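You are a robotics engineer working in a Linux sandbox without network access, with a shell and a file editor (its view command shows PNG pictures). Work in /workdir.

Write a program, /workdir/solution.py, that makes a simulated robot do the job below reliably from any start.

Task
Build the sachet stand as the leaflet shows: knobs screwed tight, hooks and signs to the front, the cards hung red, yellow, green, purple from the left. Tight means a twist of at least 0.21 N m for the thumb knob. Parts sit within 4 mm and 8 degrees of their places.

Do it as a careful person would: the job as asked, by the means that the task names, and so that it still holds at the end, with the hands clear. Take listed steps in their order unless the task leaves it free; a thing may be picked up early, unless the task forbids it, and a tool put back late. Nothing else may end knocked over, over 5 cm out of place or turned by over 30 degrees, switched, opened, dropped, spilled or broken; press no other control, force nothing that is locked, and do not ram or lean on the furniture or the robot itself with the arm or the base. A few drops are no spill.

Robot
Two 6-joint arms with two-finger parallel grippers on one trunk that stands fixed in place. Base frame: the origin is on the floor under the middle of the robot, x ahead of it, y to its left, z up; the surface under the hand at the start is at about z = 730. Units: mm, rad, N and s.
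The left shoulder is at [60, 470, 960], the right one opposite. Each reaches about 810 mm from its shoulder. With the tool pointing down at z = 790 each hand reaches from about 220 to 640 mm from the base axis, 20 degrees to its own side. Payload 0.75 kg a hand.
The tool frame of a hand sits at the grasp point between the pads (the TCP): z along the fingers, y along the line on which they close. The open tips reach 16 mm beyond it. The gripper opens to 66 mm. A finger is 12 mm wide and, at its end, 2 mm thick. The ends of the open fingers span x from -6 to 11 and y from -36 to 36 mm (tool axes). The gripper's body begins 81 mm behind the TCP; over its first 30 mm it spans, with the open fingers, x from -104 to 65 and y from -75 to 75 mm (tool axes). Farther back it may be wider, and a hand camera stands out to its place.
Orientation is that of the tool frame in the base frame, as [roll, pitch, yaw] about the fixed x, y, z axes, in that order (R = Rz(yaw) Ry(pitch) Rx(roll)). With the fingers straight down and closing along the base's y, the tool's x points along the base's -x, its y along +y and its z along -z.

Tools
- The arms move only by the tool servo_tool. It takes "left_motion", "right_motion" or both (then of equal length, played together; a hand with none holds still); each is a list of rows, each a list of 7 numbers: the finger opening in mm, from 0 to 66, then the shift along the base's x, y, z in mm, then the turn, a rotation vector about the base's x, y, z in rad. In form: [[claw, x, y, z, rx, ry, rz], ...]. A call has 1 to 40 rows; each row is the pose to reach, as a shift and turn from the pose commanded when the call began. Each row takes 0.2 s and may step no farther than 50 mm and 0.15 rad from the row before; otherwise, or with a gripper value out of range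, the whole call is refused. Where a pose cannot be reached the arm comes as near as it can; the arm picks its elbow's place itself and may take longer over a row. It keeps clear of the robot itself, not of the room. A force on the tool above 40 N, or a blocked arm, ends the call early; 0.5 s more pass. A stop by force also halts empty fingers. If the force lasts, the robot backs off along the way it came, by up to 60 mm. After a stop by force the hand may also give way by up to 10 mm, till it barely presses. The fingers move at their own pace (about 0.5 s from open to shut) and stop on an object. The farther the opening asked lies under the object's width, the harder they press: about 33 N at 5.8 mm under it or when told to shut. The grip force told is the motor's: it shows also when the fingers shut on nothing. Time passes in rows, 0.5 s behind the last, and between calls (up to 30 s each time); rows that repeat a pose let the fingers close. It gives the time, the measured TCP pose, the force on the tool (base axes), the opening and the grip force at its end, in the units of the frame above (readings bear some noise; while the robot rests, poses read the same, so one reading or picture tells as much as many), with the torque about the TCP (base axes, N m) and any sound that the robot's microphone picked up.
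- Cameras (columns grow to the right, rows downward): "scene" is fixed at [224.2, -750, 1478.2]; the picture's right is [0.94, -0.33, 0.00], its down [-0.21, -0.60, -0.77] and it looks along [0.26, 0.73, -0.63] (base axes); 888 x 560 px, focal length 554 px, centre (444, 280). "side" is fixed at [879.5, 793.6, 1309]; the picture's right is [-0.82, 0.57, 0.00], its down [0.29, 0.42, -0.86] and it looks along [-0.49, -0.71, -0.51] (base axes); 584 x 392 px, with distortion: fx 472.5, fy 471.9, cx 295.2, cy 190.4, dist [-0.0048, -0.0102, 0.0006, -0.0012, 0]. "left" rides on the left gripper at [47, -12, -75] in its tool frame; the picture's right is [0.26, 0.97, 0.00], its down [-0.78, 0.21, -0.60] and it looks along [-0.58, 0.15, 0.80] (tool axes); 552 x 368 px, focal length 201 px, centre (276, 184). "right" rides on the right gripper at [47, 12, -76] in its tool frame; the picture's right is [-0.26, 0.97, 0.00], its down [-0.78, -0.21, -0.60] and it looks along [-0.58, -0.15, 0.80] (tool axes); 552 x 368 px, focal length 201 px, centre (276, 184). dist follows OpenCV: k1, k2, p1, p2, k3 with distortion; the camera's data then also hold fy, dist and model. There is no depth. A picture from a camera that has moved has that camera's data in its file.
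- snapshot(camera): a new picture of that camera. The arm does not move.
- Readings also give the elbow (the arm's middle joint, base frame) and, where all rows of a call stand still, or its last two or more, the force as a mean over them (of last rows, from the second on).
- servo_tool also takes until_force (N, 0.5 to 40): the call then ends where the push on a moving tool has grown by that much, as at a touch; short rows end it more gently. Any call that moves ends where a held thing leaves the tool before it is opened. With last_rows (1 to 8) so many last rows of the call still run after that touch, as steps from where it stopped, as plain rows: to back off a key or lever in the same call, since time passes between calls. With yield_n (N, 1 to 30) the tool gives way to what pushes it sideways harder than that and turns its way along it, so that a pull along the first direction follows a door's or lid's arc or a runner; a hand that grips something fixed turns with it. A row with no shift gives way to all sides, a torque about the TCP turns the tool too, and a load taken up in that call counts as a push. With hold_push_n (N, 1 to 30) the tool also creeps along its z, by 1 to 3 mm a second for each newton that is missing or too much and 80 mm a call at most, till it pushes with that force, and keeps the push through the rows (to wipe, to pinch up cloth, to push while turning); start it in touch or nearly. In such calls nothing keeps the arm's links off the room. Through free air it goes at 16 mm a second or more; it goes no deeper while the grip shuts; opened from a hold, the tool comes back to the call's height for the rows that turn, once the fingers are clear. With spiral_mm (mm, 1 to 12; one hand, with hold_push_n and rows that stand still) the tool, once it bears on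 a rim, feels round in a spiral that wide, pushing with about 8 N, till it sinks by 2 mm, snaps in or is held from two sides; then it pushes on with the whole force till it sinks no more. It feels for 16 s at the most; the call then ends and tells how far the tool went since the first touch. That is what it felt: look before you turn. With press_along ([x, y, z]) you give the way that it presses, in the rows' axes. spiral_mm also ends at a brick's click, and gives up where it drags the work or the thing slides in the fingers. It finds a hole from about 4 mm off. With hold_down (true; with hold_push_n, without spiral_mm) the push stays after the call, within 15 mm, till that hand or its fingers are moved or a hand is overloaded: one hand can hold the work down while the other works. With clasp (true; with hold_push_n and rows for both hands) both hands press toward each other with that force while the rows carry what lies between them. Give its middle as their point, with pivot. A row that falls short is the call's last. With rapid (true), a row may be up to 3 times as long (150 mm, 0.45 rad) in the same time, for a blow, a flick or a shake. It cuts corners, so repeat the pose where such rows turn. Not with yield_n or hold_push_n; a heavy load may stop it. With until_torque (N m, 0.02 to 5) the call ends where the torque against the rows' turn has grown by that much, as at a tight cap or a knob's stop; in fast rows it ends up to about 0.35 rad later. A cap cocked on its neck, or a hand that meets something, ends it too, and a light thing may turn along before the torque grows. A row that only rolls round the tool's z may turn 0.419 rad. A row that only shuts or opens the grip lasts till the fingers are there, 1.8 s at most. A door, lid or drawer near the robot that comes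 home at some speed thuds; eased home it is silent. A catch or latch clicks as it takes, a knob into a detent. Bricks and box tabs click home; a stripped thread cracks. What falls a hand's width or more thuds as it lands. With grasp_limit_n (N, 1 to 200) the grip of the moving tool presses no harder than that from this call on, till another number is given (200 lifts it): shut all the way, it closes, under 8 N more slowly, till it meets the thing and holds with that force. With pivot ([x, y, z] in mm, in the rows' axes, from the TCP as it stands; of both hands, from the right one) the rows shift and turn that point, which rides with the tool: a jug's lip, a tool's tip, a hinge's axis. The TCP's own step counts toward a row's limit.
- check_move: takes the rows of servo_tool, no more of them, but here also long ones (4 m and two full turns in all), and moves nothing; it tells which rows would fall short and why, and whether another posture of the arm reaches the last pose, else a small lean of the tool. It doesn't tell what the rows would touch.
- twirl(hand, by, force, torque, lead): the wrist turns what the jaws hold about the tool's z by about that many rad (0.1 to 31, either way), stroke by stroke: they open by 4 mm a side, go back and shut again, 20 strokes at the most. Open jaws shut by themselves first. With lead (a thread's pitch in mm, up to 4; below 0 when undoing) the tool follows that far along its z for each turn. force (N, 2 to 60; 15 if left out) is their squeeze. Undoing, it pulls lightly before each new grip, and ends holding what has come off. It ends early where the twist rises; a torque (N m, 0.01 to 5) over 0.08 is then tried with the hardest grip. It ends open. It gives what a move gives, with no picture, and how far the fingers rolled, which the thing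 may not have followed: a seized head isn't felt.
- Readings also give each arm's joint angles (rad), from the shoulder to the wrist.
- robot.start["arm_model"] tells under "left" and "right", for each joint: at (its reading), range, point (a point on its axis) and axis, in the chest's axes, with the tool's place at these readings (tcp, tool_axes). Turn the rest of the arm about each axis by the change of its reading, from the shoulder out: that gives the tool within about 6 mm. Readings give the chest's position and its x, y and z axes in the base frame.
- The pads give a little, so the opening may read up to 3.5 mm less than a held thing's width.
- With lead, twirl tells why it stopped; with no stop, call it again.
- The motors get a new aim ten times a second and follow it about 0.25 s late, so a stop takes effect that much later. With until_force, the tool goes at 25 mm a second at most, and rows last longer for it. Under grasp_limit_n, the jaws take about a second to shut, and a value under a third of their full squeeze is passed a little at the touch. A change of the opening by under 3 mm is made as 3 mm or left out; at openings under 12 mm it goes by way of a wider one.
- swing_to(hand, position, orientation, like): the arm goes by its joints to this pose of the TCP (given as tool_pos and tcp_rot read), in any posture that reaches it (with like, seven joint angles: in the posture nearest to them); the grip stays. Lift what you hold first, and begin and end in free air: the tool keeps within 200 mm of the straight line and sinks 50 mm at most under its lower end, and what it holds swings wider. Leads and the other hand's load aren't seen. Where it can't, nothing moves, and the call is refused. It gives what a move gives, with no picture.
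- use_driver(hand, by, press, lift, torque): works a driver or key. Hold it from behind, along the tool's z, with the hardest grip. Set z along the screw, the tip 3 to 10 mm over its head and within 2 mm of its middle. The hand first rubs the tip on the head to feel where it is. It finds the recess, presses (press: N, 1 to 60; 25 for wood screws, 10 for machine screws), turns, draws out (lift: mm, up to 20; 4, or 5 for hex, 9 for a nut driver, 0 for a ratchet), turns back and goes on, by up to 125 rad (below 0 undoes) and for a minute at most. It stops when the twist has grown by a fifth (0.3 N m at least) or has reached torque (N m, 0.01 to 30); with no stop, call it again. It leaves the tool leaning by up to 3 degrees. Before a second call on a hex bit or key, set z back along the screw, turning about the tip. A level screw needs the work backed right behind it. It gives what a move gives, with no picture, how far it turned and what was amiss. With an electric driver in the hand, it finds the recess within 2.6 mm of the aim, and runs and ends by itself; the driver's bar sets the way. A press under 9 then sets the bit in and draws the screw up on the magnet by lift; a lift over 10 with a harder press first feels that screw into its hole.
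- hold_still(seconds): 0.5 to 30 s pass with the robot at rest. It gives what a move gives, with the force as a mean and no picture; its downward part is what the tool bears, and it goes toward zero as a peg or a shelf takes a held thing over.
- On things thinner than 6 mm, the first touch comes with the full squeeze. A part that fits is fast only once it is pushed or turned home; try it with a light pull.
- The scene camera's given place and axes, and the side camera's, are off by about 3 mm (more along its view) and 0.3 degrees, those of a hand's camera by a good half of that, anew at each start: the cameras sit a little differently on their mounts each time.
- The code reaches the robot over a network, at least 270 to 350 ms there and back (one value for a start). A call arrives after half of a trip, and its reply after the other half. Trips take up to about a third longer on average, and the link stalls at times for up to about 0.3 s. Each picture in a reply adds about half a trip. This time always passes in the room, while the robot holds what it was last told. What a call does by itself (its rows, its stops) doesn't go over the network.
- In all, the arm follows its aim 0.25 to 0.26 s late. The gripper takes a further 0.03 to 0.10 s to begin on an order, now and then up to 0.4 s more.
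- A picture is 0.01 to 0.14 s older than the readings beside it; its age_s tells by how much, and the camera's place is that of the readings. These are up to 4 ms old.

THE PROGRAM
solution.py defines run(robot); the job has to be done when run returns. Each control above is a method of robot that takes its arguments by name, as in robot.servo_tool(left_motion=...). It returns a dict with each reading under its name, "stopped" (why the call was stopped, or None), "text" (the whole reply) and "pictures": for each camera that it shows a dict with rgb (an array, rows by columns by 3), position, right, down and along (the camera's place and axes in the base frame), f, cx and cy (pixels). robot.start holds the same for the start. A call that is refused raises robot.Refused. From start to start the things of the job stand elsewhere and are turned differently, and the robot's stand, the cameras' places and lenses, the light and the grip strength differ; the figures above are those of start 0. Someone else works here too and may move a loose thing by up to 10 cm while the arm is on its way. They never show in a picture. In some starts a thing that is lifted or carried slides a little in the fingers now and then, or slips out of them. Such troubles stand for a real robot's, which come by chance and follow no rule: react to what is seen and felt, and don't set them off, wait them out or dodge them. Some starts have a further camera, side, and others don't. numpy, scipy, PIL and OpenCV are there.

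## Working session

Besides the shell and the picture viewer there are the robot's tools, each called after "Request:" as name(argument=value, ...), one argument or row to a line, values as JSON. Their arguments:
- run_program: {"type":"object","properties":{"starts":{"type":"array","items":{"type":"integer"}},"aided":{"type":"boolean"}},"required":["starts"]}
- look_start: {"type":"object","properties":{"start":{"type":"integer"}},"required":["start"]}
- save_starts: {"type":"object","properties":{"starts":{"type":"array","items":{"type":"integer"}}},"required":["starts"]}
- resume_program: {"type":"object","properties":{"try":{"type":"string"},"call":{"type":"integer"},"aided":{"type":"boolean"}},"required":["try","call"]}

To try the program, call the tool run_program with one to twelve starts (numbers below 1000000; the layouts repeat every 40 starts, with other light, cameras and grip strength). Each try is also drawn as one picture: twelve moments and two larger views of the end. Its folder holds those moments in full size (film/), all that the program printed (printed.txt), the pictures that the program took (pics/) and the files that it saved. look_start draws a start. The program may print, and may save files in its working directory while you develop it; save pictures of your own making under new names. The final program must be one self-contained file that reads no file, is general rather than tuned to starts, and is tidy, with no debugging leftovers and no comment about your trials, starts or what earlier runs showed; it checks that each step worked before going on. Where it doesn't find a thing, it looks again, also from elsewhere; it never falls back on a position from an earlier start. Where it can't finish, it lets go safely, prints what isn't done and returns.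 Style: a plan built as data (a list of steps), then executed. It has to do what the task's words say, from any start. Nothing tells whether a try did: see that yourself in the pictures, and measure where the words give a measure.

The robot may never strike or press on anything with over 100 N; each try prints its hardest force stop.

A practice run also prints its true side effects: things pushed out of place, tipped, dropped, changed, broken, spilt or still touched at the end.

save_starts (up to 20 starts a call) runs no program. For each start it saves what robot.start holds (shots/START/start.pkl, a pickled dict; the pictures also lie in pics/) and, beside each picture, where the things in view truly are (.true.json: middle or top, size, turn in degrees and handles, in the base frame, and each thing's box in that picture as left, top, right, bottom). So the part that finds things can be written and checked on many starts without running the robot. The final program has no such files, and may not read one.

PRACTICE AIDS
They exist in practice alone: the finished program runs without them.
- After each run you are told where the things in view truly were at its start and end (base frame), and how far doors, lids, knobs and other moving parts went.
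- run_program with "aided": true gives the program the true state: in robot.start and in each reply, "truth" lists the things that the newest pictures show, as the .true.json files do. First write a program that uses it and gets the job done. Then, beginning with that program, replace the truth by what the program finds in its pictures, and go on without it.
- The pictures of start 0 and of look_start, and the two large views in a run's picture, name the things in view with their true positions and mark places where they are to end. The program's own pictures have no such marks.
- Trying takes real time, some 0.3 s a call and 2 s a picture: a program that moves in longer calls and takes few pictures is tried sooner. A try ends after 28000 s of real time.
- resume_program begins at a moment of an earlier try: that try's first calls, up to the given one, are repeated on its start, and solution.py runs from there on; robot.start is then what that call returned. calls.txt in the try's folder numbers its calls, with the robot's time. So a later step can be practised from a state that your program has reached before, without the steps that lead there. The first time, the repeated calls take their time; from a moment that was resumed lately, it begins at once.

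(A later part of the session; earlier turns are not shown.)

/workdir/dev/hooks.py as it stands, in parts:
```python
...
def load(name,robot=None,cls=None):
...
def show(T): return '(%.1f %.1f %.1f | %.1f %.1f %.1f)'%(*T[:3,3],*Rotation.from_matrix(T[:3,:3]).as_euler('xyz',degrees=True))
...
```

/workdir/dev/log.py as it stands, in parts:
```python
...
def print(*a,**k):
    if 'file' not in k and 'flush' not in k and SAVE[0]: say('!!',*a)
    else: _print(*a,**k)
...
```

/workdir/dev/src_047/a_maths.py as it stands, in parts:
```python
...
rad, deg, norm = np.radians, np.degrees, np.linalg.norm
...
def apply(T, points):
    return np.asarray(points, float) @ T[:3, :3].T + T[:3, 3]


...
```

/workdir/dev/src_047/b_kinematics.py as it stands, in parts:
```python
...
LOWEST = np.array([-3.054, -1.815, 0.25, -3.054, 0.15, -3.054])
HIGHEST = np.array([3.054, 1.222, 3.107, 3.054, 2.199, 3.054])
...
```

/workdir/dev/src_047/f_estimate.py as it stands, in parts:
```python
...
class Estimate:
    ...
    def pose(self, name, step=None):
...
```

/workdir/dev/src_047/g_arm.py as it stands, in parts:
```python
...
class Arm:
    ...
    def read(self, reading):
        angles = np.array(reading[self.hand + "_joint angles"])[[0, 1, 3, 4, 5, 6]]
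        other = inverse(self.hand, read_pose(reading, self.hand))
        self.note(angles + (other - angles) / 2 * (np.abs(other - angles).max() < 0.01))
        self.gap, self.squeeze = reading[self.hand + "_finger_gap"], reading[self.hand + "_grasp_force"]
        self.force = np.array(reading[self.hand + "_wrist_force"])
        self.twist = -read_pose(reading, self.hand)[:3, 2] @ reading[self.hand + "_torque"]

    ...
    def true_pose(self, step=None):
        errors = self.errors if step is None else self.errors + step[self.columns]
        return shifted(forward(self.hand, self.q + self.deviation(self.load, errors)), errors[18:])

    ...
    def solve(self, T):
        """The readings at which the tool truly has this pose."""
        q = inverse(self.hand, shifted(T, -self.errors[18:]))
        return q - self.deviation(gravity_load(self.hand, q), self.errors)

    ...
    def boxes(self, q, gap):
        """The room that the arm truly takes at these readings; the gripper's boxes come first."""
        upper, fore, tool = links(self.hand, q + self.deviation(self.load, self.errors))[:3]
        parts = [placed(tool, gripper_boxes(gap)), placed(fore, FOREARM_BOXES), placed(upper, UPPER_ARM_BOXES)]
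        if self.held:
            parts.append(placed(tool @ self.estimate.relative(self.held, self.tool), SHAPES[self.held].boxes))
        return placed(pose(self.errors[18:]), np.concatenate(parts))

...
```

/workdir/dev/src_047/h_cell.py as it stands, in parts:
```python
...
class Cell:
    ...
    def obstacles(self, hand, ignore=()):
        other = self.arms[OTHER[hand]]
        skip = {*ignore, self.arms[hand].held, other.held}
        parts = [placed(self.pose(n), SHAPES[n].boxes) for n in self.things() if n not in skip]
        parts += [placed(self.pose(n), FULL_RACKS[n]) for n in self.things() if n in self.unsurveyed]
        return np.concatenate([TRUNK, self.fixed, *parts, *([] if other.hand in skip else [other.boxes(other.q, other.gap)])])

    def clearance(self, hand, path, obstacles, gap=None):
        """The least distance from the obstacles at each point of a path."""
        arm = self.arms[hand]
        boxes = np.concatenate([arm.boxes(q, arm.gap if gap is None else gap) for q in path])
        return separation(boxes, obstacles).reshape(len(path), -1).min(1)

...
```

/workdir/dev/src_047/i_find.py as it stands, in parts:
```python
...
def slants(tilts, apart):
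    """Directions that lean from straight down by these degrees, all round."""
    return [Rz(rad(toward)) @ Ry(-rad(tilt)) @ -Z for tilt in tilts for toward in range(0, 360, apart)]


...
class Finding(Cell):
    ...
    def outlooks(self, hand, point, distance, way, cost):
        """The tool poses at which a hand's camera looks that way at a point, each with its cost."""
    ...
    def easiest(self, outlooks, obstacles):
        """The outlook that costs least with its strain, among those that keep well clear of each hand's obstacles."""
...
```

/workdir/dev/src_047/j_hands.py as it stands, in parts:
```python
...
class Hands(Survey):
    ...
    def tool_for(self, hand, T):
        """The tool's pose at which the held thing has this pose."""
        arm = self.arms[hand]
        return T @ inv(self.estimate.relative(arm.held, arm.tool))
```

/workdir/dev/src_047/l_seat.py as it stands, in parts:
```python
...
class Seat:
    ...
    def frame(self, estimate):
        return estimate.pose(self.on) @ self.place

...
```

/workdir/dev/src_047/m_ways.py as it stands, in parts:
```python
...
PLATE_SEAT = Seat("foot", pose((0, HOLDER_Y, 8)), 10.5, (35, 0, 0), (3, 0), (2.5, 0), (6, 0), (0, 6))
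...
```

```bash
cd /workdir; awk '/== 4 /{f=1} f' runs/047_start73/log.txt | grep -av "  look " | sed 's/the force on the tool passed its limit at/F/; s/(the readings.*//; s/ truth / /; s/  */ /g' | cut -c1-170 | head -40; cat src/k_foot.py
```

```text
[146 258] == 4 put the price plate into its holder rss 419
[147 258] way plate 0.0 [('right', 5, 0, 'foot', 0)]
[151 273] verify plate 3.3 moved -0.3 2.3 -0.0 est [ 337. -272. 764.] y-95 t0 d[0.2 7.6 0.2] y-95 t0
[156 282] took plate (336.9 -267.6 784.7 | -179.5 0.1 -94.9) gap 2.8 sq 33 F [2. 4. 4.]
[158 286] lifted (336.0 -267.0 819.2 | -180.0 -0.3 -94.9) gap 2.8 sq 33 F [ 6. 6. -5.]
[160 291] NO WITNESS
[163 291] held plate in tool 3.7 0.0 20.7 | ev 3.4 y-95 t2 d[0.8 7.3 1.1] y-95 t3 | ref d[-0.9 -2. -0. ] y-94 t0
[167 299] held plate in tool 3.7 -0.0 20.3 | ev 3.3 y-95 t3 d[0.4 6.5 1.4] y-95 t4 | ref d[-1.1 -2.3 -0. ] y-94 t0
[170 303] held plate in tool 3.7 0.1 20.2 | ev 3.4 y-94 t3 d[0.8 6.8 1.5] y-94 t4 | ref d[-1.3 -2.5 -0. ] y-94 t0
[171 305] hover [-2.4 -0.5 5.9 | 1.7 2.6 0.3] sd 0.5 0.7 1.0 Fz -2
[172 312] feel_in [3.3 -0.9 -4.3 | 1.8 1.4 0.4] sd 0.9 1.1 1.2 Fz 10
[173 315] push_home [5.8 0.1 -7.1 | -0.3 -0.9 0.0] sd 1.5 1.7 1.6 Fz 25
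[174 318] push_home [4.6 0.2 -6.9 | -0.1 -0.8 0.1] sd 1.6 1.8 1.7 Fz 25
[175 321] push_home [4.0 -0.3 -6.6 | -0.1 -0.6 -0.1] sd 1.7 1.9 1.7 Fz 22
[176 325] push_home [3.8 -0.0 -6.7 | 0.0 -0.5 -0.1] sd 1.7 1.9 1.8 Fz 23
[177 327] lifted (289.2 33.0 809.1 | -180.0 0.8 -94.6) gap 2.8 sq 33 F [ 8. 18. -5.]
[180 327] held plate in tool 4.8 0.0 20.7 | ev 2.5 y-94 t6 d[1. 5.6 4.4] y-95 t12 | ref d[-1.4 -2.2 -0. ] y-94 t0
[183 333] SHIFTED plate 0.0 0.0 0.0
[183 333] held plate in tool 2.4 -0.1 18.8 | ev 3.3 y-94 t9 d[0.9 3.7 2.3] y-95 t9 | ref d[-1.5 -2.2 -0. ] y-94 t0
[187 339] held plate in tool 2.3 -0.1 18.9 | ev 3.3 y-94 t4 d[1. 2. 2.8] y-95 t3 | ref d[-1.4 -2.2 -0. ] y-94 t0
[190 345] hover [-3.4 0.6 6.1 | 0.5 3.8 -0.4] sd 0.8 1.4 1.9 Fz -1
[191 351] feel_in [3.2 -0.8 -6.6 | 0.6 2.1 -0.3] sd 1.1 1.6 2.1 Fz 6
[192 353] <servo_tool> row 6 (right hand): F 40 N 
[192 353] push_home [2.7 -0.2 -3.6 | -0.2 -0.7 -0.3] sd 1.6 2.1 2.4 Fz -1
[193 355] lifted (289.3 37.2 812.7 | 180.0 -11.2 -94.8) gap 2.8 sq 32 F [11. 25. -1.]
[196 355] held plate in tool 1.9 -0.2 19.3 | ev 3.2 y-94 t5 d[1.5 3. 3. ] y-95 t6 | ref d[-1.5 -2.2 -0. ] y-94 t0
[200 362] held plate in tool 1.8 -0.2 19.2 | ev 3.4 y-94 t4 d[1.1 2.3 3.5] y-95 t5 | ref d[-1.5 -2.2 -0. ] y-94 t0
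[204 368] held plate in tool 1.7 -0.2 19.1 | ev 3.2 y-95 t4 d[0.6 2.6 4.2] y-95 t4 | ref d[-1.5 -2.3 -0. ] y-94 t0
[207 374] hover [-1.7 -1.3 2.8 | -1.1 4.0 -0.2] sd 1.2 1.7 1.8 Fz 1
[208 380] feel_in [7.2 -0.6 -11.2 | -1.0 2.2 0.1] sd 1.5 1.9 1.9 Fz 9
[209 382] <servo_tool> right hand out of reach, approached as far as the arm can: row 1 (row 1: joint 2 at its end (1 is at the shoulder); short by 6.0 mm and 0.017 rad)
[209 382] push_home [7.5 -0.7 -11.6 | -1.0 2.2 0.2] sd 1.5 2.0 1.9 Fz 9
[211 382] held plate in tool 1.8 -0.3 19.5 | ev 2.6 y-95 t3 d[0.8 5.2 5.1] y-95 t8 | ref d[-1.5 -2.4 -0. ] y-94 t0
[211 382] home False 8.6 -0.3 -1.2 tilt 3.5
[212 386] lifted (287.7 29.8 809.2 | 178.5 -14.9 -94.8) gap 2.8 sq 33 F [ -7. -16. -2.]
[215 386] held plate in tool 1.2 -0.3 19.5 | ev 3.4 y-95 t7 d[1.4 5.7 5.7] y-96 t9 | ref d[-1.6 -2.5 -0. ] y-94 t0
[218 398] <servo_tool> right hand out of reach, approached as far as the arm can: row 2 (row 2: joint 2 at its end (1 is at the shoulder); short by 3.0 mm and 0.0 rad)
[218 398] !! put the price plate into its holder: the right arm was stopped: it fell short
[221 402] lifted (282.7 15.6 836.0 | -179.9 -19.9 -93.9) gap 2.8 sq 33 F [4. 9. 1.]
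[224 402] !! put the price plate into its holder: the right arm does not reach there


# ---------------------------------------------------------------- bringing the foot within reach

GYRATION, STRIDE, SOCKET_GRIP = 155.0, 25.0, 30.0
LEANS = np.array([[0, 0], [1, 0], [-1, 0], [0, 1], [0, -1]]) * np.sin(rad(30))
HOLDS = [(hand, np.array(socket, float), lean) for hand in HANDS for socket in SOCKETS for lean in LEANS]


def turned(vectors, yaw):
    c, s = np.cos(yaw), np.sin(yaw)
    return np.stack([c * vectors[..., 0] - s * vectors[..., 1], s * vectors[..., 0] + c * vectors[..., 1]], -1)


def dragged(states, sockets, shifts):
    """Where the foot (x, y, yaw) gets to when one of its sockets is pulled over the table like a pin."""
    lever = turned(sockets, states[:, 2])
    swing = (lever[:, 0] * shifts[:, 1] - lever[:, 1] * shifts[:, 0]) / (GYRATION ** 2 + (lever ** 2).sum(1))
    return np.c_[states[:, :2] + lever + shifts - turned(lever, swing), wrap(states[:, 2] + swing)]


def half_depth(states):
    """How far the foot reaches from its middle along the base's x."""
    return 152 * np.abs(np.cos(states[..., 2])) + 62 * np.abs(np.sin(states[..., 2]))


def room_on_table(states, outlines):
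    """The distance from the foot to the nearest of some rectangles, each given by its four corners."""
    own = states[:, None, :2] + turned(rectangle(0, 0, 304, 124)[None], states[:, None, 2])
    room = np.full(len(states), np.inf)
    for outline in outlines:
        sides = np.broadcast_to(unit(np.diff(outline[:3], axis=0)), (len(states), 2, 2))
        axes = np.concatenate([sides, unit(np.diff(own[:, :3], axis=1))], 1).transpose(0, 2, 1)
        a, b = own @ axes, outline @ axes
        room = np.minimum(room, np.maximum(a.min(1) - b.max(1), b.min(1) - a.max(1)).max(1))
    return room


def drag_plan(start, held, toll, graspable, arrived):
    """The cheapest row of (hold, foot state) to a good place; changes of grip and tight spots cost extra."""
    sockets = np.array([socket for _, socket, _ in HOLDS])
    strides = STRIDE * ring(0, 0, 1, 12)
    least = np.full((len(HOLDS), 64, 90, 90), 255, np.uint8)
    reached, regripped, waiting = np.zeros((0, 5), np.float32), np.zeros(least.shape[1:], bool), {}

    def cells_of(nodes):
        return nodes[:, 3].astype(int), *(np.floor(nodes[:, :3] / [15, 15, rad(4)]).astype(int) % least.shape[1:]).T

    def queue(cost, states, hold, parents):
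        nodes = np.c_[states, hold, parents].astype(np.float32)
        nodes = nodes[(least[cells_of(nodes)] > cost) & graspable(states, np.asarray(hold))]
        nodes = nodes[np.unique(np.ravel_multi_index(cells_of(nodes), least.shape), return_index=True)[1]]
        if len(nodes):
            least[cells_of(nodes)] = cost
            waiting.setdefault(cost, []).append(nodes)

    for hold in range(len(HOLDS)):
        queue(0 if hold == held else 8, start[None], [hold], [-1])
    while waiting and (cost := min(waiting)) < 220:
        nodes = np.vstack(waiting.pop(cost))
        nodes = nodes[least[cells_of(nodes)] == cost]
        tolls = toll(nodes[:, :3])
        nodes, tolls = nodes[tolls >= 0], tolls[tolls >= 0]
        (hold, *cells), numbers = cells_of(nodes), len(reached) + np.arange(len(nodes))
        reached = np.vstack([reached, nodes])
        misfit = arrived(nodes[:, :3])
        if len(nodes) and misfit.min() < 1:
            path, number = [], numbers[misfit.argmin()]
            while number >= 0:
                path.insert(0, (int(reached[number, 3]), reached[number, :3].astype(float)))
                number = int(reached[number, 4])
            return path
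        for extra in set(tolls.tolist()):
            each = np.repeat(np.flatnonzero(tolls == extra), len(strides))
            moved = dragged(nodes[each, :3], sockets[hold[each]], np.resize(strides, (len(each), 2)))
            queue(cost + 1 + extra, moved, hold[each], numbers[each])
        fresh = np.flatnonzero(~regripped[tuple(cells)])
        regripped[tuple(cells)] = True
        for other in range(len(HOLDS) if len(fresh) else 0):
            queue(cost + 8 + bool(HOLDS[other][2].any()), nodes[fresh, :3], np.full(len(fresh), other), numbers[fresh])
    return None


class FootWork(Hands):
    station = None

    def foot_state(self):
        T = self.pose("foot")
        return np.array([T[0, 3], T[1, 3], yaw_of(T)])

    def outline(self, name):
        return corners(placed(self.pose(name), SHAPES[name].boxes[:1]))[0, [0, 4, 6, 2], :2]

    def outlines(self):
        """What the foot must not run into on the table."""
        return [self.outline(n) for n in self.things() if n != "foot" and self.estimate.frames[n].parent is None]

    def awkwardness(self, states):
        """How ill a place suits the stand: it should face the robot, near the table's edge, each stud in a hand's reach."""
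        studs = states[:, None, :2] + turned(np.array(SOCKETS, float)[None], states[:, None, 2])
        reach = np.min([norm(studs - shoulder(hand)[:2], axis=2) for hand in HANDS], 0).max(1)
        yaw = wrap(states[:, 2] + np.pi / 2)
        overhang = self.edge + half_depth(states) - states[:, 0]
        cost = (states[:, 0] - self.edge) + 0.4 * np.abs(states[:, 1]) + 2 * np.abs(deg(yaw)) + 4 * np.maximum(reach - 540, 0)
        hooks = np.array([self.pose(n) for n in self.things() if "hook" in n])
        room = (np.abs(studs[:, :, None] - hooks[:, :2, 3]) * [0.7, 1]).max(3) - 45 * np.abs(hooks[:, 2, 0])
        cost += np.maximum(95 - room.min((1, 2)), 0)
        return cost + 4 * np.maximum(np.maximum(overhang, TRUNK_FRONT + 102 - states[:, 0]), 0) + 4 * np.maximum(6 - room_on_table(states, self.outlines()), 0)

    def least_awkwardness(self):
        x, y, yaw = np.meshgrid(self.edge + np.arange(64, 130, 6), np.arange(-300, 200, 5), rad(np.arange(-114, -65, 3)))
        return self.awkwardness(np.c_[x.ravel(), y.ravel(), yaw.ravel()]).min()

    def socket_grips(self, hold):
        _, socket, lean = HOLDS[hold]
        approach = np.r_[lean, -np.sqrt(1 - lean @ lean)]
        return [grip_at(np.r_[socket, SOCKET_GRIP], closing, approach) for closing in (X, -X, Y, -Y) if closing @ approach == 0]

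    def plan_drag(self, enough, barred, held, nudge, overhang):
        """The foot may nudge a tray a little, and hang over the table's edge a little: any farther and it catches there."""
        start, outlines = self.foot_state(), self.outlines()
        least = min(-nudge, room_on_table(start[None], outlines)[0] - 0.5)
        front = min(start[0] - half_depth(start) - 1, self.edge - overhang)
        back = max(start[0] + half_depth(start) + 1, self.fixed[1, 0, 0] - self.fixed[1, 4, 0] - 10)
        tall = np.array([self.pose(n)[:2, 3] for n in self.things() if "card" in n or "post" in n])
        shoulders, free, sockets, leans = map(np.array, zip(*[(shoulder(h), h in self.free_hands(), s, lean) for h, s, lean in HOLDS]))

        def toll(states):
            depth, room = half_depth(states), room_on_table(states, outlines)
            tolls = np.array([14, 5, 1, 0])[np.digitize(room, [-3, 3, 10])] + np.digitize(self.edge + depth - states[:, 0], [10, 20, 30])
            return np.where((states[:, 0] - depth > front) & (states[:, 0] + depth < back) & (room > least), tolls, -1)

        def graspable(states, hold):
            point, lean = states[:, :2] + turned(sockets[hold], states[:, 2]), turned(leans[hold], states[:, 2])
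            clear = free[hold] & (norm((point - 95 * lean)[:, None] - tall, axis=2).min(1, initial=999) > 95)
            clear &= point[:, 0] > TRUNK_FRONT + 62 + 55 * norm(lean, axis=1) + 200 * np.maximum(lean[:, 0], 0)
            for bad, state in barred:
                clear &= (hold != bad) | (norm(states[:, :2] - state[:2], axis=1) + 150 * np.abs(wrap(states[:, 2] - state[2])) > 22)
            return clear & (norm(point - 205 * lean - shoulders[hold, :2], axis=1) < 580)

        return drag_plan(start, held, toll, graspable, lambda states: self.awkwardness(states) / enough)

    def stroke(self, hand, grip, states):
        """Readings that carry a gripped socket through as many of these foot states as the arm can."""
        arm, obstacles, path = self.arms[hand], self.obstacles(hand, ["foot", OTHER[hand]]), []
        for x, y, yaw in states:
            q = arm.solve(flat(x, y, TABLE, yaw) @ grip)
            if joint_room(q) < 0.03 or path and np.abs(q - path[-1]).max() > 0.7 or self.clearance(hand, [q], obstacles, 46)[0] < 9:
                break
            path.append(q)
        return path

    def leave_socket(self, hand):
        self.rest(hand)
        self.fingers(hand, 52)
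        self.back_off(hand, "foot")
        self.estimate.loosen("foot", spread(1, 0, 0, 0.5))
        self.look(hand, self.near("foot", 450))

    def bring_foot(self):
        """Drags the heavy foot by its sockets to the station, a short way at a time."""
        enough, hold, grip, barred, plan = self.least_awkwardness() + 22, None, None, [], None
        for attempt in range(60):
            now = self.foot_state()
            if not plan or len(plan) == 1 or norm(now[:2] - plan[0][1][:2]) + 150 * abs(wrap(now[2] - plan[0][1][2])) > 14:
                plan = (self.plan_drag(enough + attempt, barred, hold, 8, 30)
                        or self.plan_drag(enough + attempt + 40, barred, hold, 18, 45))
            if plan is None:
                raise Trouble("there is no way to bring the foot within reach")
            while len(plan) > 1 and plan[0][0] != plan[1][0]:
                plan.pop(0)
            states = [now] + [state for _, state in takewhile(lambda node: node[0] == plan[0][0], plan[1:])]
            if hold is not None and (len(plan) == 1 or plan[0][0] != hold or not self.holds_on(HOLDS[hold][0], grip, states)):
                self.leave_socket(HOLDS[hold][0])
                hold = None
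            if len(plan) == 1:
                self.station = self.foot_state()
                return
            hand, socket, _ = HOLDS[plan[0][0]]
            if hold is None:
                grip = max(self.socket_grips(plan[0][0]), key=lambda g: self.stroke_merit(hand, g, states))
                feasible = len(self.stroke(hand, grip, states))
                if feasible < min(3, len(states)):
                    barred, plan = barred + [(plan[0][0], states[feasible])], None
                    continue
                self.park(OTHER[hand])
                self.reach_for(hand, "foot", grip, 52)
                if not 27 < self.fingers(hand, 0) < 36:
                    raise Lost("foot", "is not between the fingers")
                hold = plan[0][0]
            count = min(6, len(self.stroke(hand, grip, states)))
            plan = plan[max(count - 1, 0):]
            if count < 2 or self.pull(hand, socket, grip, states[:count]) < 8:
                barred, plan = barred + [(hold, states[1])], None
        raise Trouble("the foot did not get within reach")

    def holds_on(self, hand, grip, states):
        """Tells whether the fingers are still low enough on the socket, and the arm can go on."""
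        height = apply(self.arms[hand].true_pose(), PAD)[2] - TABLE
        return height < SOCKET_GRIP + 13 and len(self.stroke(hand, grip, states)) > 1

    def stroke_merit(self, hand, grip, states):
        path = self.stroke(hand, grip, states)
        return len(path) - 0.1 * max((abs(q[5]) for q in path), default=0)

    def pull(self, hand, socket, grip, states):
        """The foot holds the arm back, so the arm aims a little beyond; a stop by force only ends the stroke early."""
        arm, start = self.arms[hand], apply(self.arms[hand].true_pose(), PAD)
        poses = [flat(x, y, TABLE, yaw) @ grip for x, y, yaw in states]
        poses.append(shifted(poses[-1], 9 * unit(poses[-1][:3, 3] - poses[-2][:3, 3])))
        self.urge(hand, [arm.solve(between(a, b, share)) for a, b in zip(poses, poses[1:]) for share in (0.5, 1)])
        pad = apply(arm.true_pose(), PAD)
        yaw = states[np.argmin([norm(apply(T, PAD) - pad) for T in poses[:-1]])][2]
        self.estimate.put("foot", None, flat(*(pad[:2] - turned(socket, yaw)), TABLE, yaw), spread(0.5, 0.05, 0.1))
        self.estimate.loosen("foot", spread(5, 0, 0, 6), pose((*socket, 0)))
        brushed = [tray for tray in TRAYS if room_on_table(np.array(states), [self.outline(tray)]).min() < 12]
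        for tray in brushed:
            self.estimate.loosen(tray, spread(5, 0, 0, 2))
        if not 27 < arm.gap < 36:
            raise Lost("foot", "slipped out of the fingers")
        self.look(hand, ["foot", *brushed])
        picture = self.snap("scene")
        self.look("scene", ["foot", *brushed], picture)
        self.roll_call(picture)
        return norm(pad - start)
```

```bash
cd /workdir; ./H 47 73 128 171 'zzz' 210; ./O 47 73 0.8 2 161:right 162:scene 167:right 170:right
```

```text
[128 236] <servo_tool> row 5 (left hand): F 40 N 
[129 236] look left z1.3 foot:76/234 (0.1s)
[130 236] look scene z1.9 foot:92/225 LT:86/383 (0.2s)
[130 236] pulled 30 (496.1 -36.4 759.1 | 179.2 29.6 117.2) gap 30.8 sq 33 F [-14. 11. 0.]
[130 236] foot (408.0 67.1 730.0 | -0.0 -0.0 -62.1) [(6, 6)]
[131 240] <servo_tool> row 6 (left hand): F 40 N 
[132 240] look left z0.9 foot:86/232 (0.1s)
[133 240] look scene z1.1 foot:89/223 LT:87/389 (0.2s)
[133 240] pulled 36 (465.5 -54.9 759.2 | 179.5 29.3 109.8) gap 30.8 sq 34 F [-20. 22. 1.]
[133 240] foot (391.9 59.0 730.0 | -0.0 -0.0 -69.7) [(6, 5)]
[134 243] <servo_tool> row 3 (left hand): F 40 N 
[135 243] look left z2.1 foot:82/235 RT:88/80 (0.2s)
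[136 243] look scene z3.3 foot:83/224 LT:85/377 RT:66/107 (0.3s)
[136 243] pulled 10 (456.5 -55.5 759.1 | 179.7 29.3 108.1) gap 30.8 sq 33 F [-15. 15. 6.]
[136 243] foot (386.4 60.1 730.0 | -0.0 -0.0 -71.4) [(6, 4)]
[137 247] <servo_tool> row 9 (left hand): F 40 N 
[138 247] look left z0.6 foot:81/233 (0.1s)
[139 247] look scene z1.0 foot:91/215 (0.2s)
[139 247] pulled 76 (387.0 -87.6 757.1 | 179.7 29.4 92.1) gap 30.8 sq 33 F [-18. 20. 3.]
[139 247] foot (351.2 43.8 730.0 | -0.0 -0.0 -87.3) [(6, 2)]
[141 251] look left z0.8 foot:76/237 (0.1s)
[142 251] look scene z1.1 foot:92/201 (0.2s)
[142 251] pulled 43 (349.7 -109.3 758.8 | 179.7 28.9 84.3) gap 30.8 sq 33 F [ -4. 14. -11.]
[142 251] foot (332.8 27.1 730.0 | -0.0 -0.0 -95.3) [(6, 0)]
[146 258] look left z5.3 foot:59/220 RT:60/317 plate:96/28 header:80/35 green:38/8 (0.5s)
[146 258] == 4 put the price plate into its holder rss 419
[147 258] way plate 0.0 [('right', 5, 0, 'foot', 0)]
[151 273] look right z4.9 plate:95/87 RT:92/252 header:100/136 red:92/25 purple:85/16 (0.1s)
[151 273] verify plate 3.3 moved -0.3 2.3 -0.0 est [ 337. -272. 764.] y-95 t0 d[0.2 7.6 0.2] y-95 t0
[153 276] look right z1.7 plate:97/108 RT:88/248 header:100/142 red:87/8 (0.1s)
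[156 282] took plate (336.9 -267.6 784.7 | -179.5 0.1 -94.9) gap 2.8 sq 33 F [2. 4. 4.]
[158 286] lifted (336.0 -267.0 819.2 | -180.0 -0.3 -94.9) gap 2.8 sq 33 F [ 6. 6. -5.]
[160 291] NO WITNESS
[163 291] look right z2.0 foot:83/252 (0.1s)
[163 291] look scene z1.4 foot:90/237 (0.1s)
[163 291] look side z2.4 foot:91/162 (0.0s)
[163 291] look right z0.4 plate:97/79 (0.0s)
[163 291] look scene z0.5 plate:53/13 (0.0s)
[163 291] look side z0.9 plate:86/15 (0.0s)
[163 291] held plate in tool 3.7 0.0 20.7 | ev 3.4 y-95 t2 d[0.8 7.3 1.1] y-95 t3 | ref d[-0.9 -2. -0. ] y-94 t0
[167 299] look right z1.8 foot:82/282 (0.1s)
[167 299] look right z0.4 plate:98/79 (0.0s)
[167 299] held plate in tool 3.7 -0.0 20.3 | ev 3.3 y-95 t3 d[0.4 6.5 1.4] y-95 t4 | ref d[-1.1 -2.3 -0. ] y-94 t0
[170 303] look right z1.5 foot:84/278 (0.1s)
[170 303] look right z0.7 plate:100/81 (0.0s)
[170 303] held plate in tool 3.7 0.1 20.2 | ev 3.4 y-94 t3 d[0.8 6.8 1.5] y-94 t4 | ref d[-1.3 -2.5 -0. ] y-94 t0
[171 305] hover [-2.4 -0.5 5.9 | 1.7 2.6 0.3] sd 0.5 0.7 1.0 Fz -2
```

View /workdir/v/a.png

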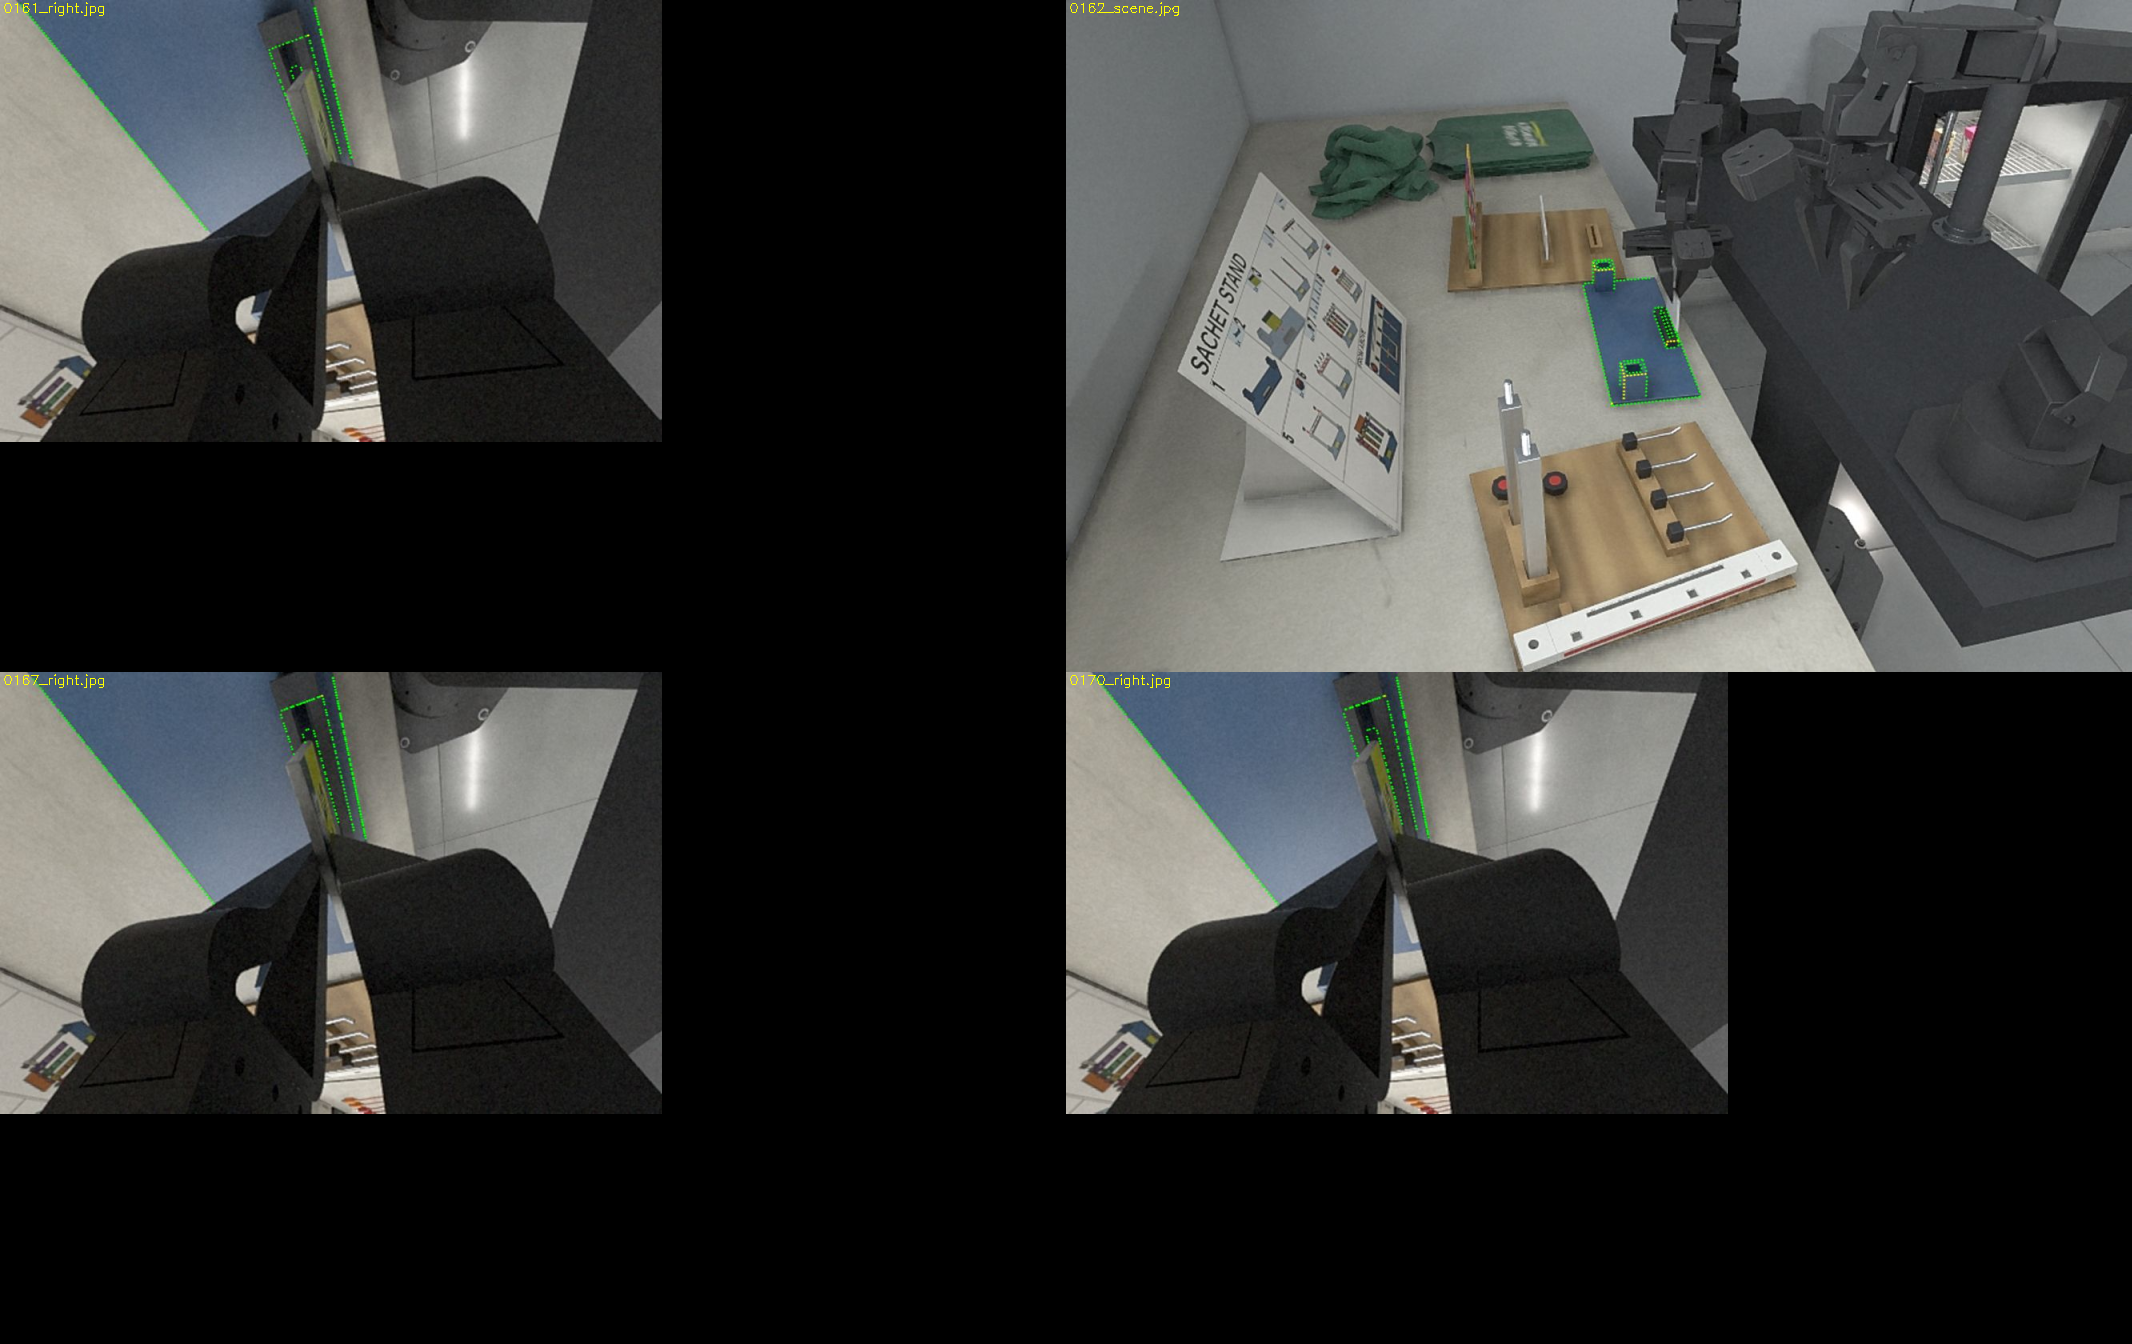

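```bash
cd /workdir/dev; grep -ac "NO WITNESS" ../runs/047_*/log.txt ../runs/046_*/log.txt | tr '\n' ' '; cat > /tmp/w.py <<'EOF'
exec(open('/workdir/dev/core.py').read())
d='/workdir/runs/047_start73'; c=load(d+'/o/0161_right.pkl'); x=c.extra
hand='right'; seat=PLATE_SEAT; arm,idle=c.arms[hand],c.arms['left']
print(deg(arm.q),deg(LOWEST),deg(HIGHEST),'idle',deg(idle.q),show(idle.true_pose()),idle.gap)
print('errors',deg(arm.errors[:18]).round(1),arm.errors[18:])
point=apply(c.pose('plate'),seat.corner)
seated=arm.boxes(arm.solve(c.tool_for(hand,seat.frame(c.estimate))),50)
obst={'left':np.concatenate([c.obstacles('left'),seated])}
for way in slants((35,55,75),30):
    os_=[o for far in (160,230) for o in c.outlooks('left',point,far,way,far/20)]
    cl=[c.clearance('left',[idle.solve(o.pose)],obst['left'])[0] for o in os_]
    b=c.easiest(os_,obst)
    if os_: print(way.round(2),len(os_),'%.0f'%max(cl),b.cost)
EOF
python3 /tmp/w.py; cat ../src/b_kinematics.py
```

```text
../runs/047_start63/log.txt:1 ../runs/047_start64/log.txt:2 ../runs/047_start65/log.txt:0 ../runs/047_start66/log.txt:2 ../runs/047_start67/log.txt:0 ../runs/047_start68/log.txt:3 ../runs/047_start70/log.txt:2 ../runs/047_start71/log.txt:1 ../runs/047_start73/log.txt:1 ../runs/047_start74/log.txt:2 ../runs/046_start40/log.txt:0 ../runs/046_start41/log.txt:0 ../runs/046_start42/log.txt:0 ../runs/046_start50/log.txt:1 ../runs/046_start53/log.txt:0 ../runs/046_start55/log.txt:1 ../runs/046_start56/log.txt:0 ../runs/046_start57/log.txt:1 ../runs/046_start58/log.txt:2 ../runs/046_start59/log.txt:1 ../runs/046_start60/log.txt:0 ../runs/046_start61/log.txt:1 [ 65.89  47.69  63.09   2.41  65.44 -19.17] [-174.98 -103.99   14.32 -174.98    8.59 -174.98] [174.98  70.02 178.02 174.98 125.99 174.98] idle [ 19.31 -27.24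 116.04  -0.09  92.67  12.84] (258.2 400.8 1060.6 | 179.5 -0.6 179.7) 51.8
errors [-0.4 -0.1  0.7 -0.5  0.3 -1.   0.   0.1 -0.5  0.1  0.   0.  -0.2 -0.   0.  -0.3  0.1 -0.2] [ 0.13 -0.38  1.55]
[ 0.57  0.   -0.82] 24 15 inf
[ 0.5   0.29 -0.82] 12 10 inf
[ 0.29  0.5  -0.82] 7 -14 inf
[-0.5   0.29 -0.82] 1 -29 inf
[-0.57  0.   -0.82] 7 -15 inf
[-0.5  -0.29 -0.82] 16 4 inf
[-0.29 -0.5  -0.82] 22 -6 inf
[-0.   -0.57 -0.82] 21 -14 inf
[ 0.29 -0.5  -0.82] 22 -4 inf
[ 0.5  -0.29 -0.82] 21 4 inf
[ 0.82  0.   -0.57] 23 2 inf
[ 0.71  0.41 -0.57] 8 -2 inf
[-0.82  0.   -0.57] 1 -25 inf
[-0.71 -0.41 -0.57] 10 26 inf
[-0.41 -0.71 -0.57] 24 20 inf
[-0.   -0.82 -0.57] 22 19 inf
[ 0.41 -0.71 -0.57] 19 16 inf
[ 0.71 -0.41 -0.57] 24 13 inf
[ 0.97  0.   -0.26] 12 -38 inf
[ 0.84  0.48 -0.26] 1 -63 inf
[-0.84 -0.48 -0.26] 5 14 inf
[-0.48 -0.84 -0.26] 17 28 inf
[-0.   -0.97 -0.26] 24 22 inf
[ 0.48 -0.84 -0.26] 20 -8 inf
[ 0.84 -0.48 -0.26] 22 -35 inf


# ---------------------------------------------------------------- the arms' build

SIDE = {"left": -1, "right": 1}
LOWEST = np.array([-3.054, -1.815, 0.25, -3.054, 0.15, -3.054])
HIGHEST = np.array([3.054, 1.222, 3.107, 3.054, 2.199, 3.054])
UPPER_ARM, FOREARM, HAND = np.array([59.55, 0, 300]), 300.0, 199.7
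DOWN = np.diag([-1.0, 1, -1])


def shoulder(hand):
    return np.array([60, -470.0 * SIDE[hand], 960])


def links(hand, q):
    """The poses of the upper arm, the forearm and the tool, then a point on each joint's axis and that axis."""
    s, base = SIDE[hand], shoulder(hand)
    waist = Rz(s * q[0])
    upper = waist @ Ry(q[1])
    elbow = base + upper @ UPPER_ARM
    fore = upper @ Ry(q[2])
    wrist = elbow + FOREARM * fore[:, 2]
    rolled = fore @ Rz(s * q[3])
    bent = rolled @ Ry(q[4])
    tool = pose(wrist + HAND * bent[:, 2], bent @ Rz(s * q[5]))
    axes = np.array([s * Z, waist[:, 1], waist[:, 1], s * fore[:, 2], rolled[:, 1], s * bent[:, 2]])
    return pose(base, upper), pose(elbow, fore), tool, np.array([base, base, elbow, wrist, wrist, wrist]), axes


def forward(hand, q):
    return links(hand, q)[2]


def jacobian(hand, q, point):
    """How each joint shifts a point (base frame) that rides on the tool, and how it turns the tool."""
    pivots, axes = links(hand, q)[3:]
    return np.vstack([np.cross(axes, point - pivots).T, axes.T])


def inverse(hand, T):
    """The joint angles for a tool pose, elbow up; the arm is left straight where the pose lies too far."""
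    s, w = SIDE[hand], T[:3, 3] - HAND * T[:3, 2] - shoulder(hand)
    upper, kink = norm(UPPER_ARM), np.arctan2(UPPER_ARM[0], UPPER_ARM[2])
    cosine = (w @ w - upper ** 2 - FOREARM ** 2) / (2 * upper * FOREARM)
    fold = np.arccos(max(cosine, -1)) if cosine < 1 else 1 - cosine
    q1, q3 = np.arctan2(w[1], w[0]), fold + kink
    q2 = np.arctan2(np.hypot(w[0], w[1]), w[2]) - np.arctan2(FOREARM * np.sin(fold), upper + FOREARM * np.cos(fold)) - kink
    M = (Rz(q1) @ Ry(q2 + q3)).T @ T[:3, :3]
    return np.array([s * q1, q2, q3, s * np.arctan2(M[1, 2], M[0, 2]), np.arccos(np.clip(M[2, 2], -1, 1)),
                     s * np.arctan2(M[2, 1], -M[2, 0])])


def within_reach(hand, T, reach=592.0):
    """The pose itself, or one that is as much nearer the shoulder as the arm's length asks."""
    w = T[:3, 3] - HAND * T[:3, 2] - shoulder(hand)
    return shifted(T, min(np.sqrt(max(reach ** 2 - w[2] ** 2, 0)) - norm(w[:2]), 0) * unit(w * [1, 1, 0]))


def joint_room(q):
    """How far the nearest joint is from its limit."""
    return min((q - LOWEST).min(), (HIGHEST - q).min())


def gravity_load(hand, q):
    """The arm's own weight on each joint, as a share of the most that it can be."""
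    _, _, tool, pivots, axes = links(hand, q)
    middles = np.array([(pivots[1] + pivots[2]) / 2, (pivots[2] + pivots[3]) / 2, (pivots[3] + tool[:3, 3]) / 2])
    borne = np.array([[0, 0, 0], [1, 1, 1], [0, 1, 1], [0, 0, 1], [0, 0, 1], [0, 0, 0]])
    levers = borne @ middles - borne.sum(1)[:, None] * pivots
    return (levers[:, 0] * axes[:, 1] - levers[:, 1] * axes[:, 0]) / [1, 1300, 550, 100, 100, 1]


def leaning(point, toward=0.0, tilt=0.0, roll=0.0):
    """A tool pose whose fingers lean from straight down toward an azimuth, rolled about their own axis."""
    return pose(point, Rz(toward) @ Ry(-tilt) @ DOWN @ Rz(roll))
```

```bash
cd /workdir; awk '/== 5 /{f=1} f' runs/047_start67/log.txt | grep -av "  look \|decide" | sed 's/the force on the tool passed its limit at/F/; s/(the readings.*//; s/ truth / /; s/  */ /g' | cut -c1-165 | head -75
```

```text
[254 506] == 5 stand the right post in its socket rss 407
[255 506] way post 1 10.0 [('left', 9, 55, 'foot', -135), ('right', 3, 55, 'foot', 135)]
[255 506] way post 2 10.0 [('left', 0, 55, 'foot', -135), ('right', 3, 55, 'foot', 135)]
[259 529] verify post 1 4.1 moved -0.1 -0.4 -0.0 est [583. 328. 851.] y-88 t0 d[-3.2 5.1 0.1] y-87 t0
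[264 537] took post 1 (583.2 334.4 838.9 | 179.8 -55.1 -87.5) gap 19.2 sq 33 F [13. 2. -1.]
[268 545] lifted (582.0 334.3 902.8 | 178.9 -55.1 -86.7) gap 19.2 sq 33 F [-11. -2. -5.]
[271 556] witness far 230 tilt 56 toward 30 vs own 65 closing 139
[273 556] held post 1 in tool 14.5 0.0 -2.6 | ev 8.3 y-88 t3 d[-3.1 3.1 -0.3] y-87 t3 | ref d[-3.1 3.9 0.1] y-87 t0
[278 562] held post 1 in tool 14.4 0.1 -2.5 | ev 7.9 y-88 t3 d[-3.2 3.5 -0.4] y-87 t3 | ref d[-3.1 4. 0.1] y-87 t0
[283 568] held post 1 in tool 14.6 0.1 -2.7 | ev 8.5 y-87 t3 d[-3.3 4.2 -0.4] y-86 t3 | ref d[-3.1 4.1 0.1] y-87 t0
[283 568] hover [-1.1 -0.7 4.8 | -2.6 1.9 0.1] sd 0.4 0.3 0.4 Fz -3
[284 576] feel_in [-5.2 -2.8 -13.7 | -2.7 2.5 -0.2] sd 1.2 0.9 1.2 Fz 5
[285 579] push_home [-2.1 -2.8 -28.7 | -0.3 0.4 -0.1] sd 1.9 1.5 1.8 Fz 11
[286 583] push_home [1.0 -1.6 -42.2 | -0.5 -0.3 -0.1] sd 2.2 1.7 2.0 Fz 17
[289 584] held post 1 in tool 15.3 0.1 -2.8 | ev 7.0 y-88 t0 d[-2.7 3.5 -1. ] y-87 t0 | ref d[-3.1 4.2 0.1] y-87 t0
[289 584] home True 1.0 -0.7 1.0 tilt 0.4
[293 589] verify post 1 8.5 moved 0.1 -0.3 -0.1 est [405. 67. 851.] y-87 t0 d[-2.1 4.4 0.2] y-87 t0
[293 589] seated post 1 0.2 0.0 -0.1 est [405. 67. 851.] y-87 t0 d[-2.1 4.3 0.1] y-87 t0
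[293 589] way post 1 0.0 [('right', 3, 55, 'foot', 135)]
[296 606] SHIFTED post 1 0.0 0.0 0.0
[296 606] verify post 1 1.0 moved -1.0 -0.3 -0.0 est [404. 65. 851.] y-79 t0 d[-1.2 5.7 0.2] y-87 t0
[300 613] took post 1 (406.2 59.3 838.4 | -179.6 -55.4 99.9) gap 19.9 sq 33 F [1. 0. 0.]
[312 640] !! stand the right post in its socket: the post 1 is stuck
[326 669] !! stand the right post in its socket: the post 1 is stuck
[332 680] lifted (401.1 62.6 930.3 | -176.6 -53.1 97.5) gap 19.2 sq 33 F [10. 9. -7.]
[338 694] witness far 230 tilt 56 toward -30 vs own 64 closing 45
[340 694] SHIFTED post 1 -0.2 -0.0 -10.0
[340 694] held post 1 in tool -3.4 -0.0 6.7 | ev 3.6 y-89 t4 d[-5. 16.4 7. ] y-88 t3 | ref d[-4.3 7.6 0.1] y-83 t0
[345 701] held post 1 in tool -4.3 -0.0 8.2 | ev 3.4 y-88 t3 d[-4.9 15.8 7.9] y-86 t2 | ref d[-4.1 7.7 0.1] y-83 t0
[349 705] held post 1 in tool -4.8 0.0 8.7 | ev 2.9 y-88 t3 d[-4.8 15.6 7.8] y-86 t2 | ref d[-4.1 7.8 0.1] y-83 t0
[351 709] hover [-1.4 -1.8 3.3 | -0.9 2.5 -0.5] sd 0.9 0.6 0.7 Fz -3
[352 716] feel_in [1.5 -2.9 -8.6 | -1.3 1.8 -1.0] sd 1.4 0.9 1.1 Fz 9
[353 719] push_home [-4.8 -1.2 -9.1 | -0.2 1.1 -0.4] sd 1.7 1.1 1.2 Fz 24
[354 722] push_home [-1.9 -1.2 -10.8 | -0.8 0.6 -1.0] sd 1.9 1.3 1.3 Fz 19
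[355 726] push_home [0.5 -1.0 -13.4 | -0.6 0.1 -0.9] sd 2.0 1.4 1.3 Fz 17
[356 729] push_home [-3.6 0.4 -14.6 | -0.5 1.1 -1.1] sd 2.1 1.5 1.5 Fz 23
[357 732] push_home [-1.1 -0.5 -15.8 | -0.4 0.6 -0.5] sd 2.1 1.5 1.5 Fz 19
[358 735] push_home [0.5 0.2 -17.9 | -0.2 0.2 -0.5] sd 2.2 1.6 1.5 Fz 18
[360 740] lifted (417.4 -208.0 912.1 | -179.7 -53.1 93.3) gap 19.2 sq 33 F [-4. -1. -4.]
[362 740] SHIFTED post 1 0.4 -1.3 21.5
[362 740] held post 1 in tool 6.5 0.1 5.7 | ev 3.1 y-87 t4 d[-4.3 12.1 7.4] y-85 t2 | ref d[-4.1 8.8 0.1] y-83 t0
[367 746] held post 1 in tool 6.0 0.3 6.2 | ev 3.6 y-86 t3 d[-3.8 11.4 8.6] y-84 t5 | ref d[-4.2 8.7 0.1] y-83 t0
[367 746] hover [-1.3 -1.0 4.0 | -2.1 2.6 0.2] sd 0.6 0.4 0.6 Fz -3
[368 754] feel_in [0.9 -1.0 -8.7 | -2.4 1.9 -0.3] sd 1.1 0.8 1.0 Fz 10
[369 757] push_home [-4.6 0.1 -9.4 | -0.4 1.0 -0.5] sd 1.7 1.2 1.3 Fz 24
[370 760] push_home [-2.0 0.4 -10.4 | -0.6 0.5 -0.8] sd 1.8 1.3 1.4 Fz 20
[371 764] push_home [-1.3 0.6 -12.8 | -0.2 0.4 -0.6] sd 1.9 1.3 1.5 Fz 19
[373 768] lifted (419.7 -209.1 900.0 | -179.9 -57.5 92.6) gap 19.2 sq 33 F [ 2. 1. -2.]
[375 768] held post 1 in tool 7.7 0.5 3.5 | ev 4.0 y-87 t1 d[-4. 14.1 9.2] y-86 t1 | ref d[-4.2 8.7 0.1] y-83 t0
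[380 774] held post 1 in tool 7.7 0.5 3.3 | ev 3.9 y-87 t3 d[-4.5 14. 8.9] y-85 t3 | ref d[-4.2 8.6 0.1] y-83 t0
[380 774] hover [-2.1 -2.7 6.7 | -1.8 2.4 -0.4] sd 0.5 0.3 0.5 Fz -1
[381 782] feel_in [0.4 -2.7 -9.3 | -1.5 1.4 -0.4] sd 1.2 0.8 1.0 Fz 10
[382 785] push_home [-3.8 -0.4 -10.7 | -0.2 0.8 -0.5] sd 1.6 1.1 1.2 Fz 23
[383 788] push_home [-1.1 0.4 -12.2 | -0.5 0.5 -0.8] sd 1.7 1.2 1.3 Fz 19
[384 791] push_home [-1.8 2.0 -14.4 | -0.1 0.1 -0.5] sd 1.9 1.3 1.4 Fz 18
[386 795] lifted (419.9 -207.3 895.7 | -179.8 -58.2 92.6) gap 19.2 sq 33 F [ 0. -0. -4.]
[388 795] held post 1 in tool 10.7 0.7 1.6 | ev 3.1 y-87 t1 d[-4.4 14. 9.8] y-85 t1 | ref d[-4.2 8.5 0.1] y-83 t0
[393 801] held post 1 in tool 11.1 0.7 0.9 | ev 3.2 y-87 t3 d[-4.5 14.1 8.8] y-85 t3 | ref d[-4.2 8.5 0.1] y-83 t0
[395 801] held post 1 in tool 11.8 0.6 0.5 | ev 3.8 y-87 t3 d[-4.3 14.3 7.9] y-85 t3 | ref d[-4.2 8.5 0.1] y-83 t0
[396 805] hover [-0.4 -0.5 5.7 | -1.5 2.9 -0.8] sd 0.6 0.4 0.6 Fz -3
[397 812] feel_in [1.7 1.2 -9.4 | -1.4 1.9 -1.4] sd 1.2 0.8 1.0 Fz 10
[398 815] push_home [-2.3 2.7 -10.1 | -0.3 1.0 -1.3] sd 1.5 1.1 1.2 Fz 23
[399 818] push_home [-2.1 1.4 -11.4 | -0.4 0.3 -0.8] sd 1.6 1.2 1.3 Fz 19
[400 821] push_home [0.9 1.6 -14.2 | -0.2 0.3 -0.6] sd 1.8 1.3 1.4 Fz 18
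[401 825] push_home [-2.1 2.9 -15.7 | -0.1 0.9 -1.1] sd 1.9 1.4 1.5 Fz 23
[402 828] push_home [-0.8 2.9 -16.6 | -0.3 0.4 -0.9] sd 2.0 1.5 1.6 Fz 20
[403 831] push_home [0.5 1.6 -18.6 | -0.1 0.2 -0.7] sd 2.1 1.5 1.6 Fz 16
[405 835] lifted (419.6 -209.2 892.1 | -179.4 -58.0 92.2) gap 19.2 sq 33 F [-3. 1. -4.]
[407 835] SHIFTED post 1 0.0 0.0 0.0
[407 835] held post 1 in tool 20.5 1.1 -5.5 | ev 2.3 y-87 t2 d[-3.8 13.3 8.2] y-85 t2 | ref d[-4.2 8.4 0.1] y-83 t0
[412 841] held post 1 in tool 20.0 1.1 -5.4 | ev 2.7 y-86 t2 d[-3.4 13.7 7.9] y-84 t3 | ref d[-4.2 8.4 0.2] y-83 t0
[412 841] hover [-3.7 -1.5 6.9 | -1.6 1.6 0.3] sd 0.5 0.4 0.5 Fz -2
[413 849] feel_in [-1.3 0.3 -9.0 | -1.1 0.7 0.2] sd 1.1 0.8 1.0 Fz 9
[414 852] push_home [-3.6 2.1 -10.7 | -0.0 0.8 -0.5] sd 1.5 1.1 1.2 Fz 23
[415 856] push_home [0.4 1.8 -12.6 | -0.6 0.2 -1.2] sd 1.7 1.2 1.3 Fz 19
```

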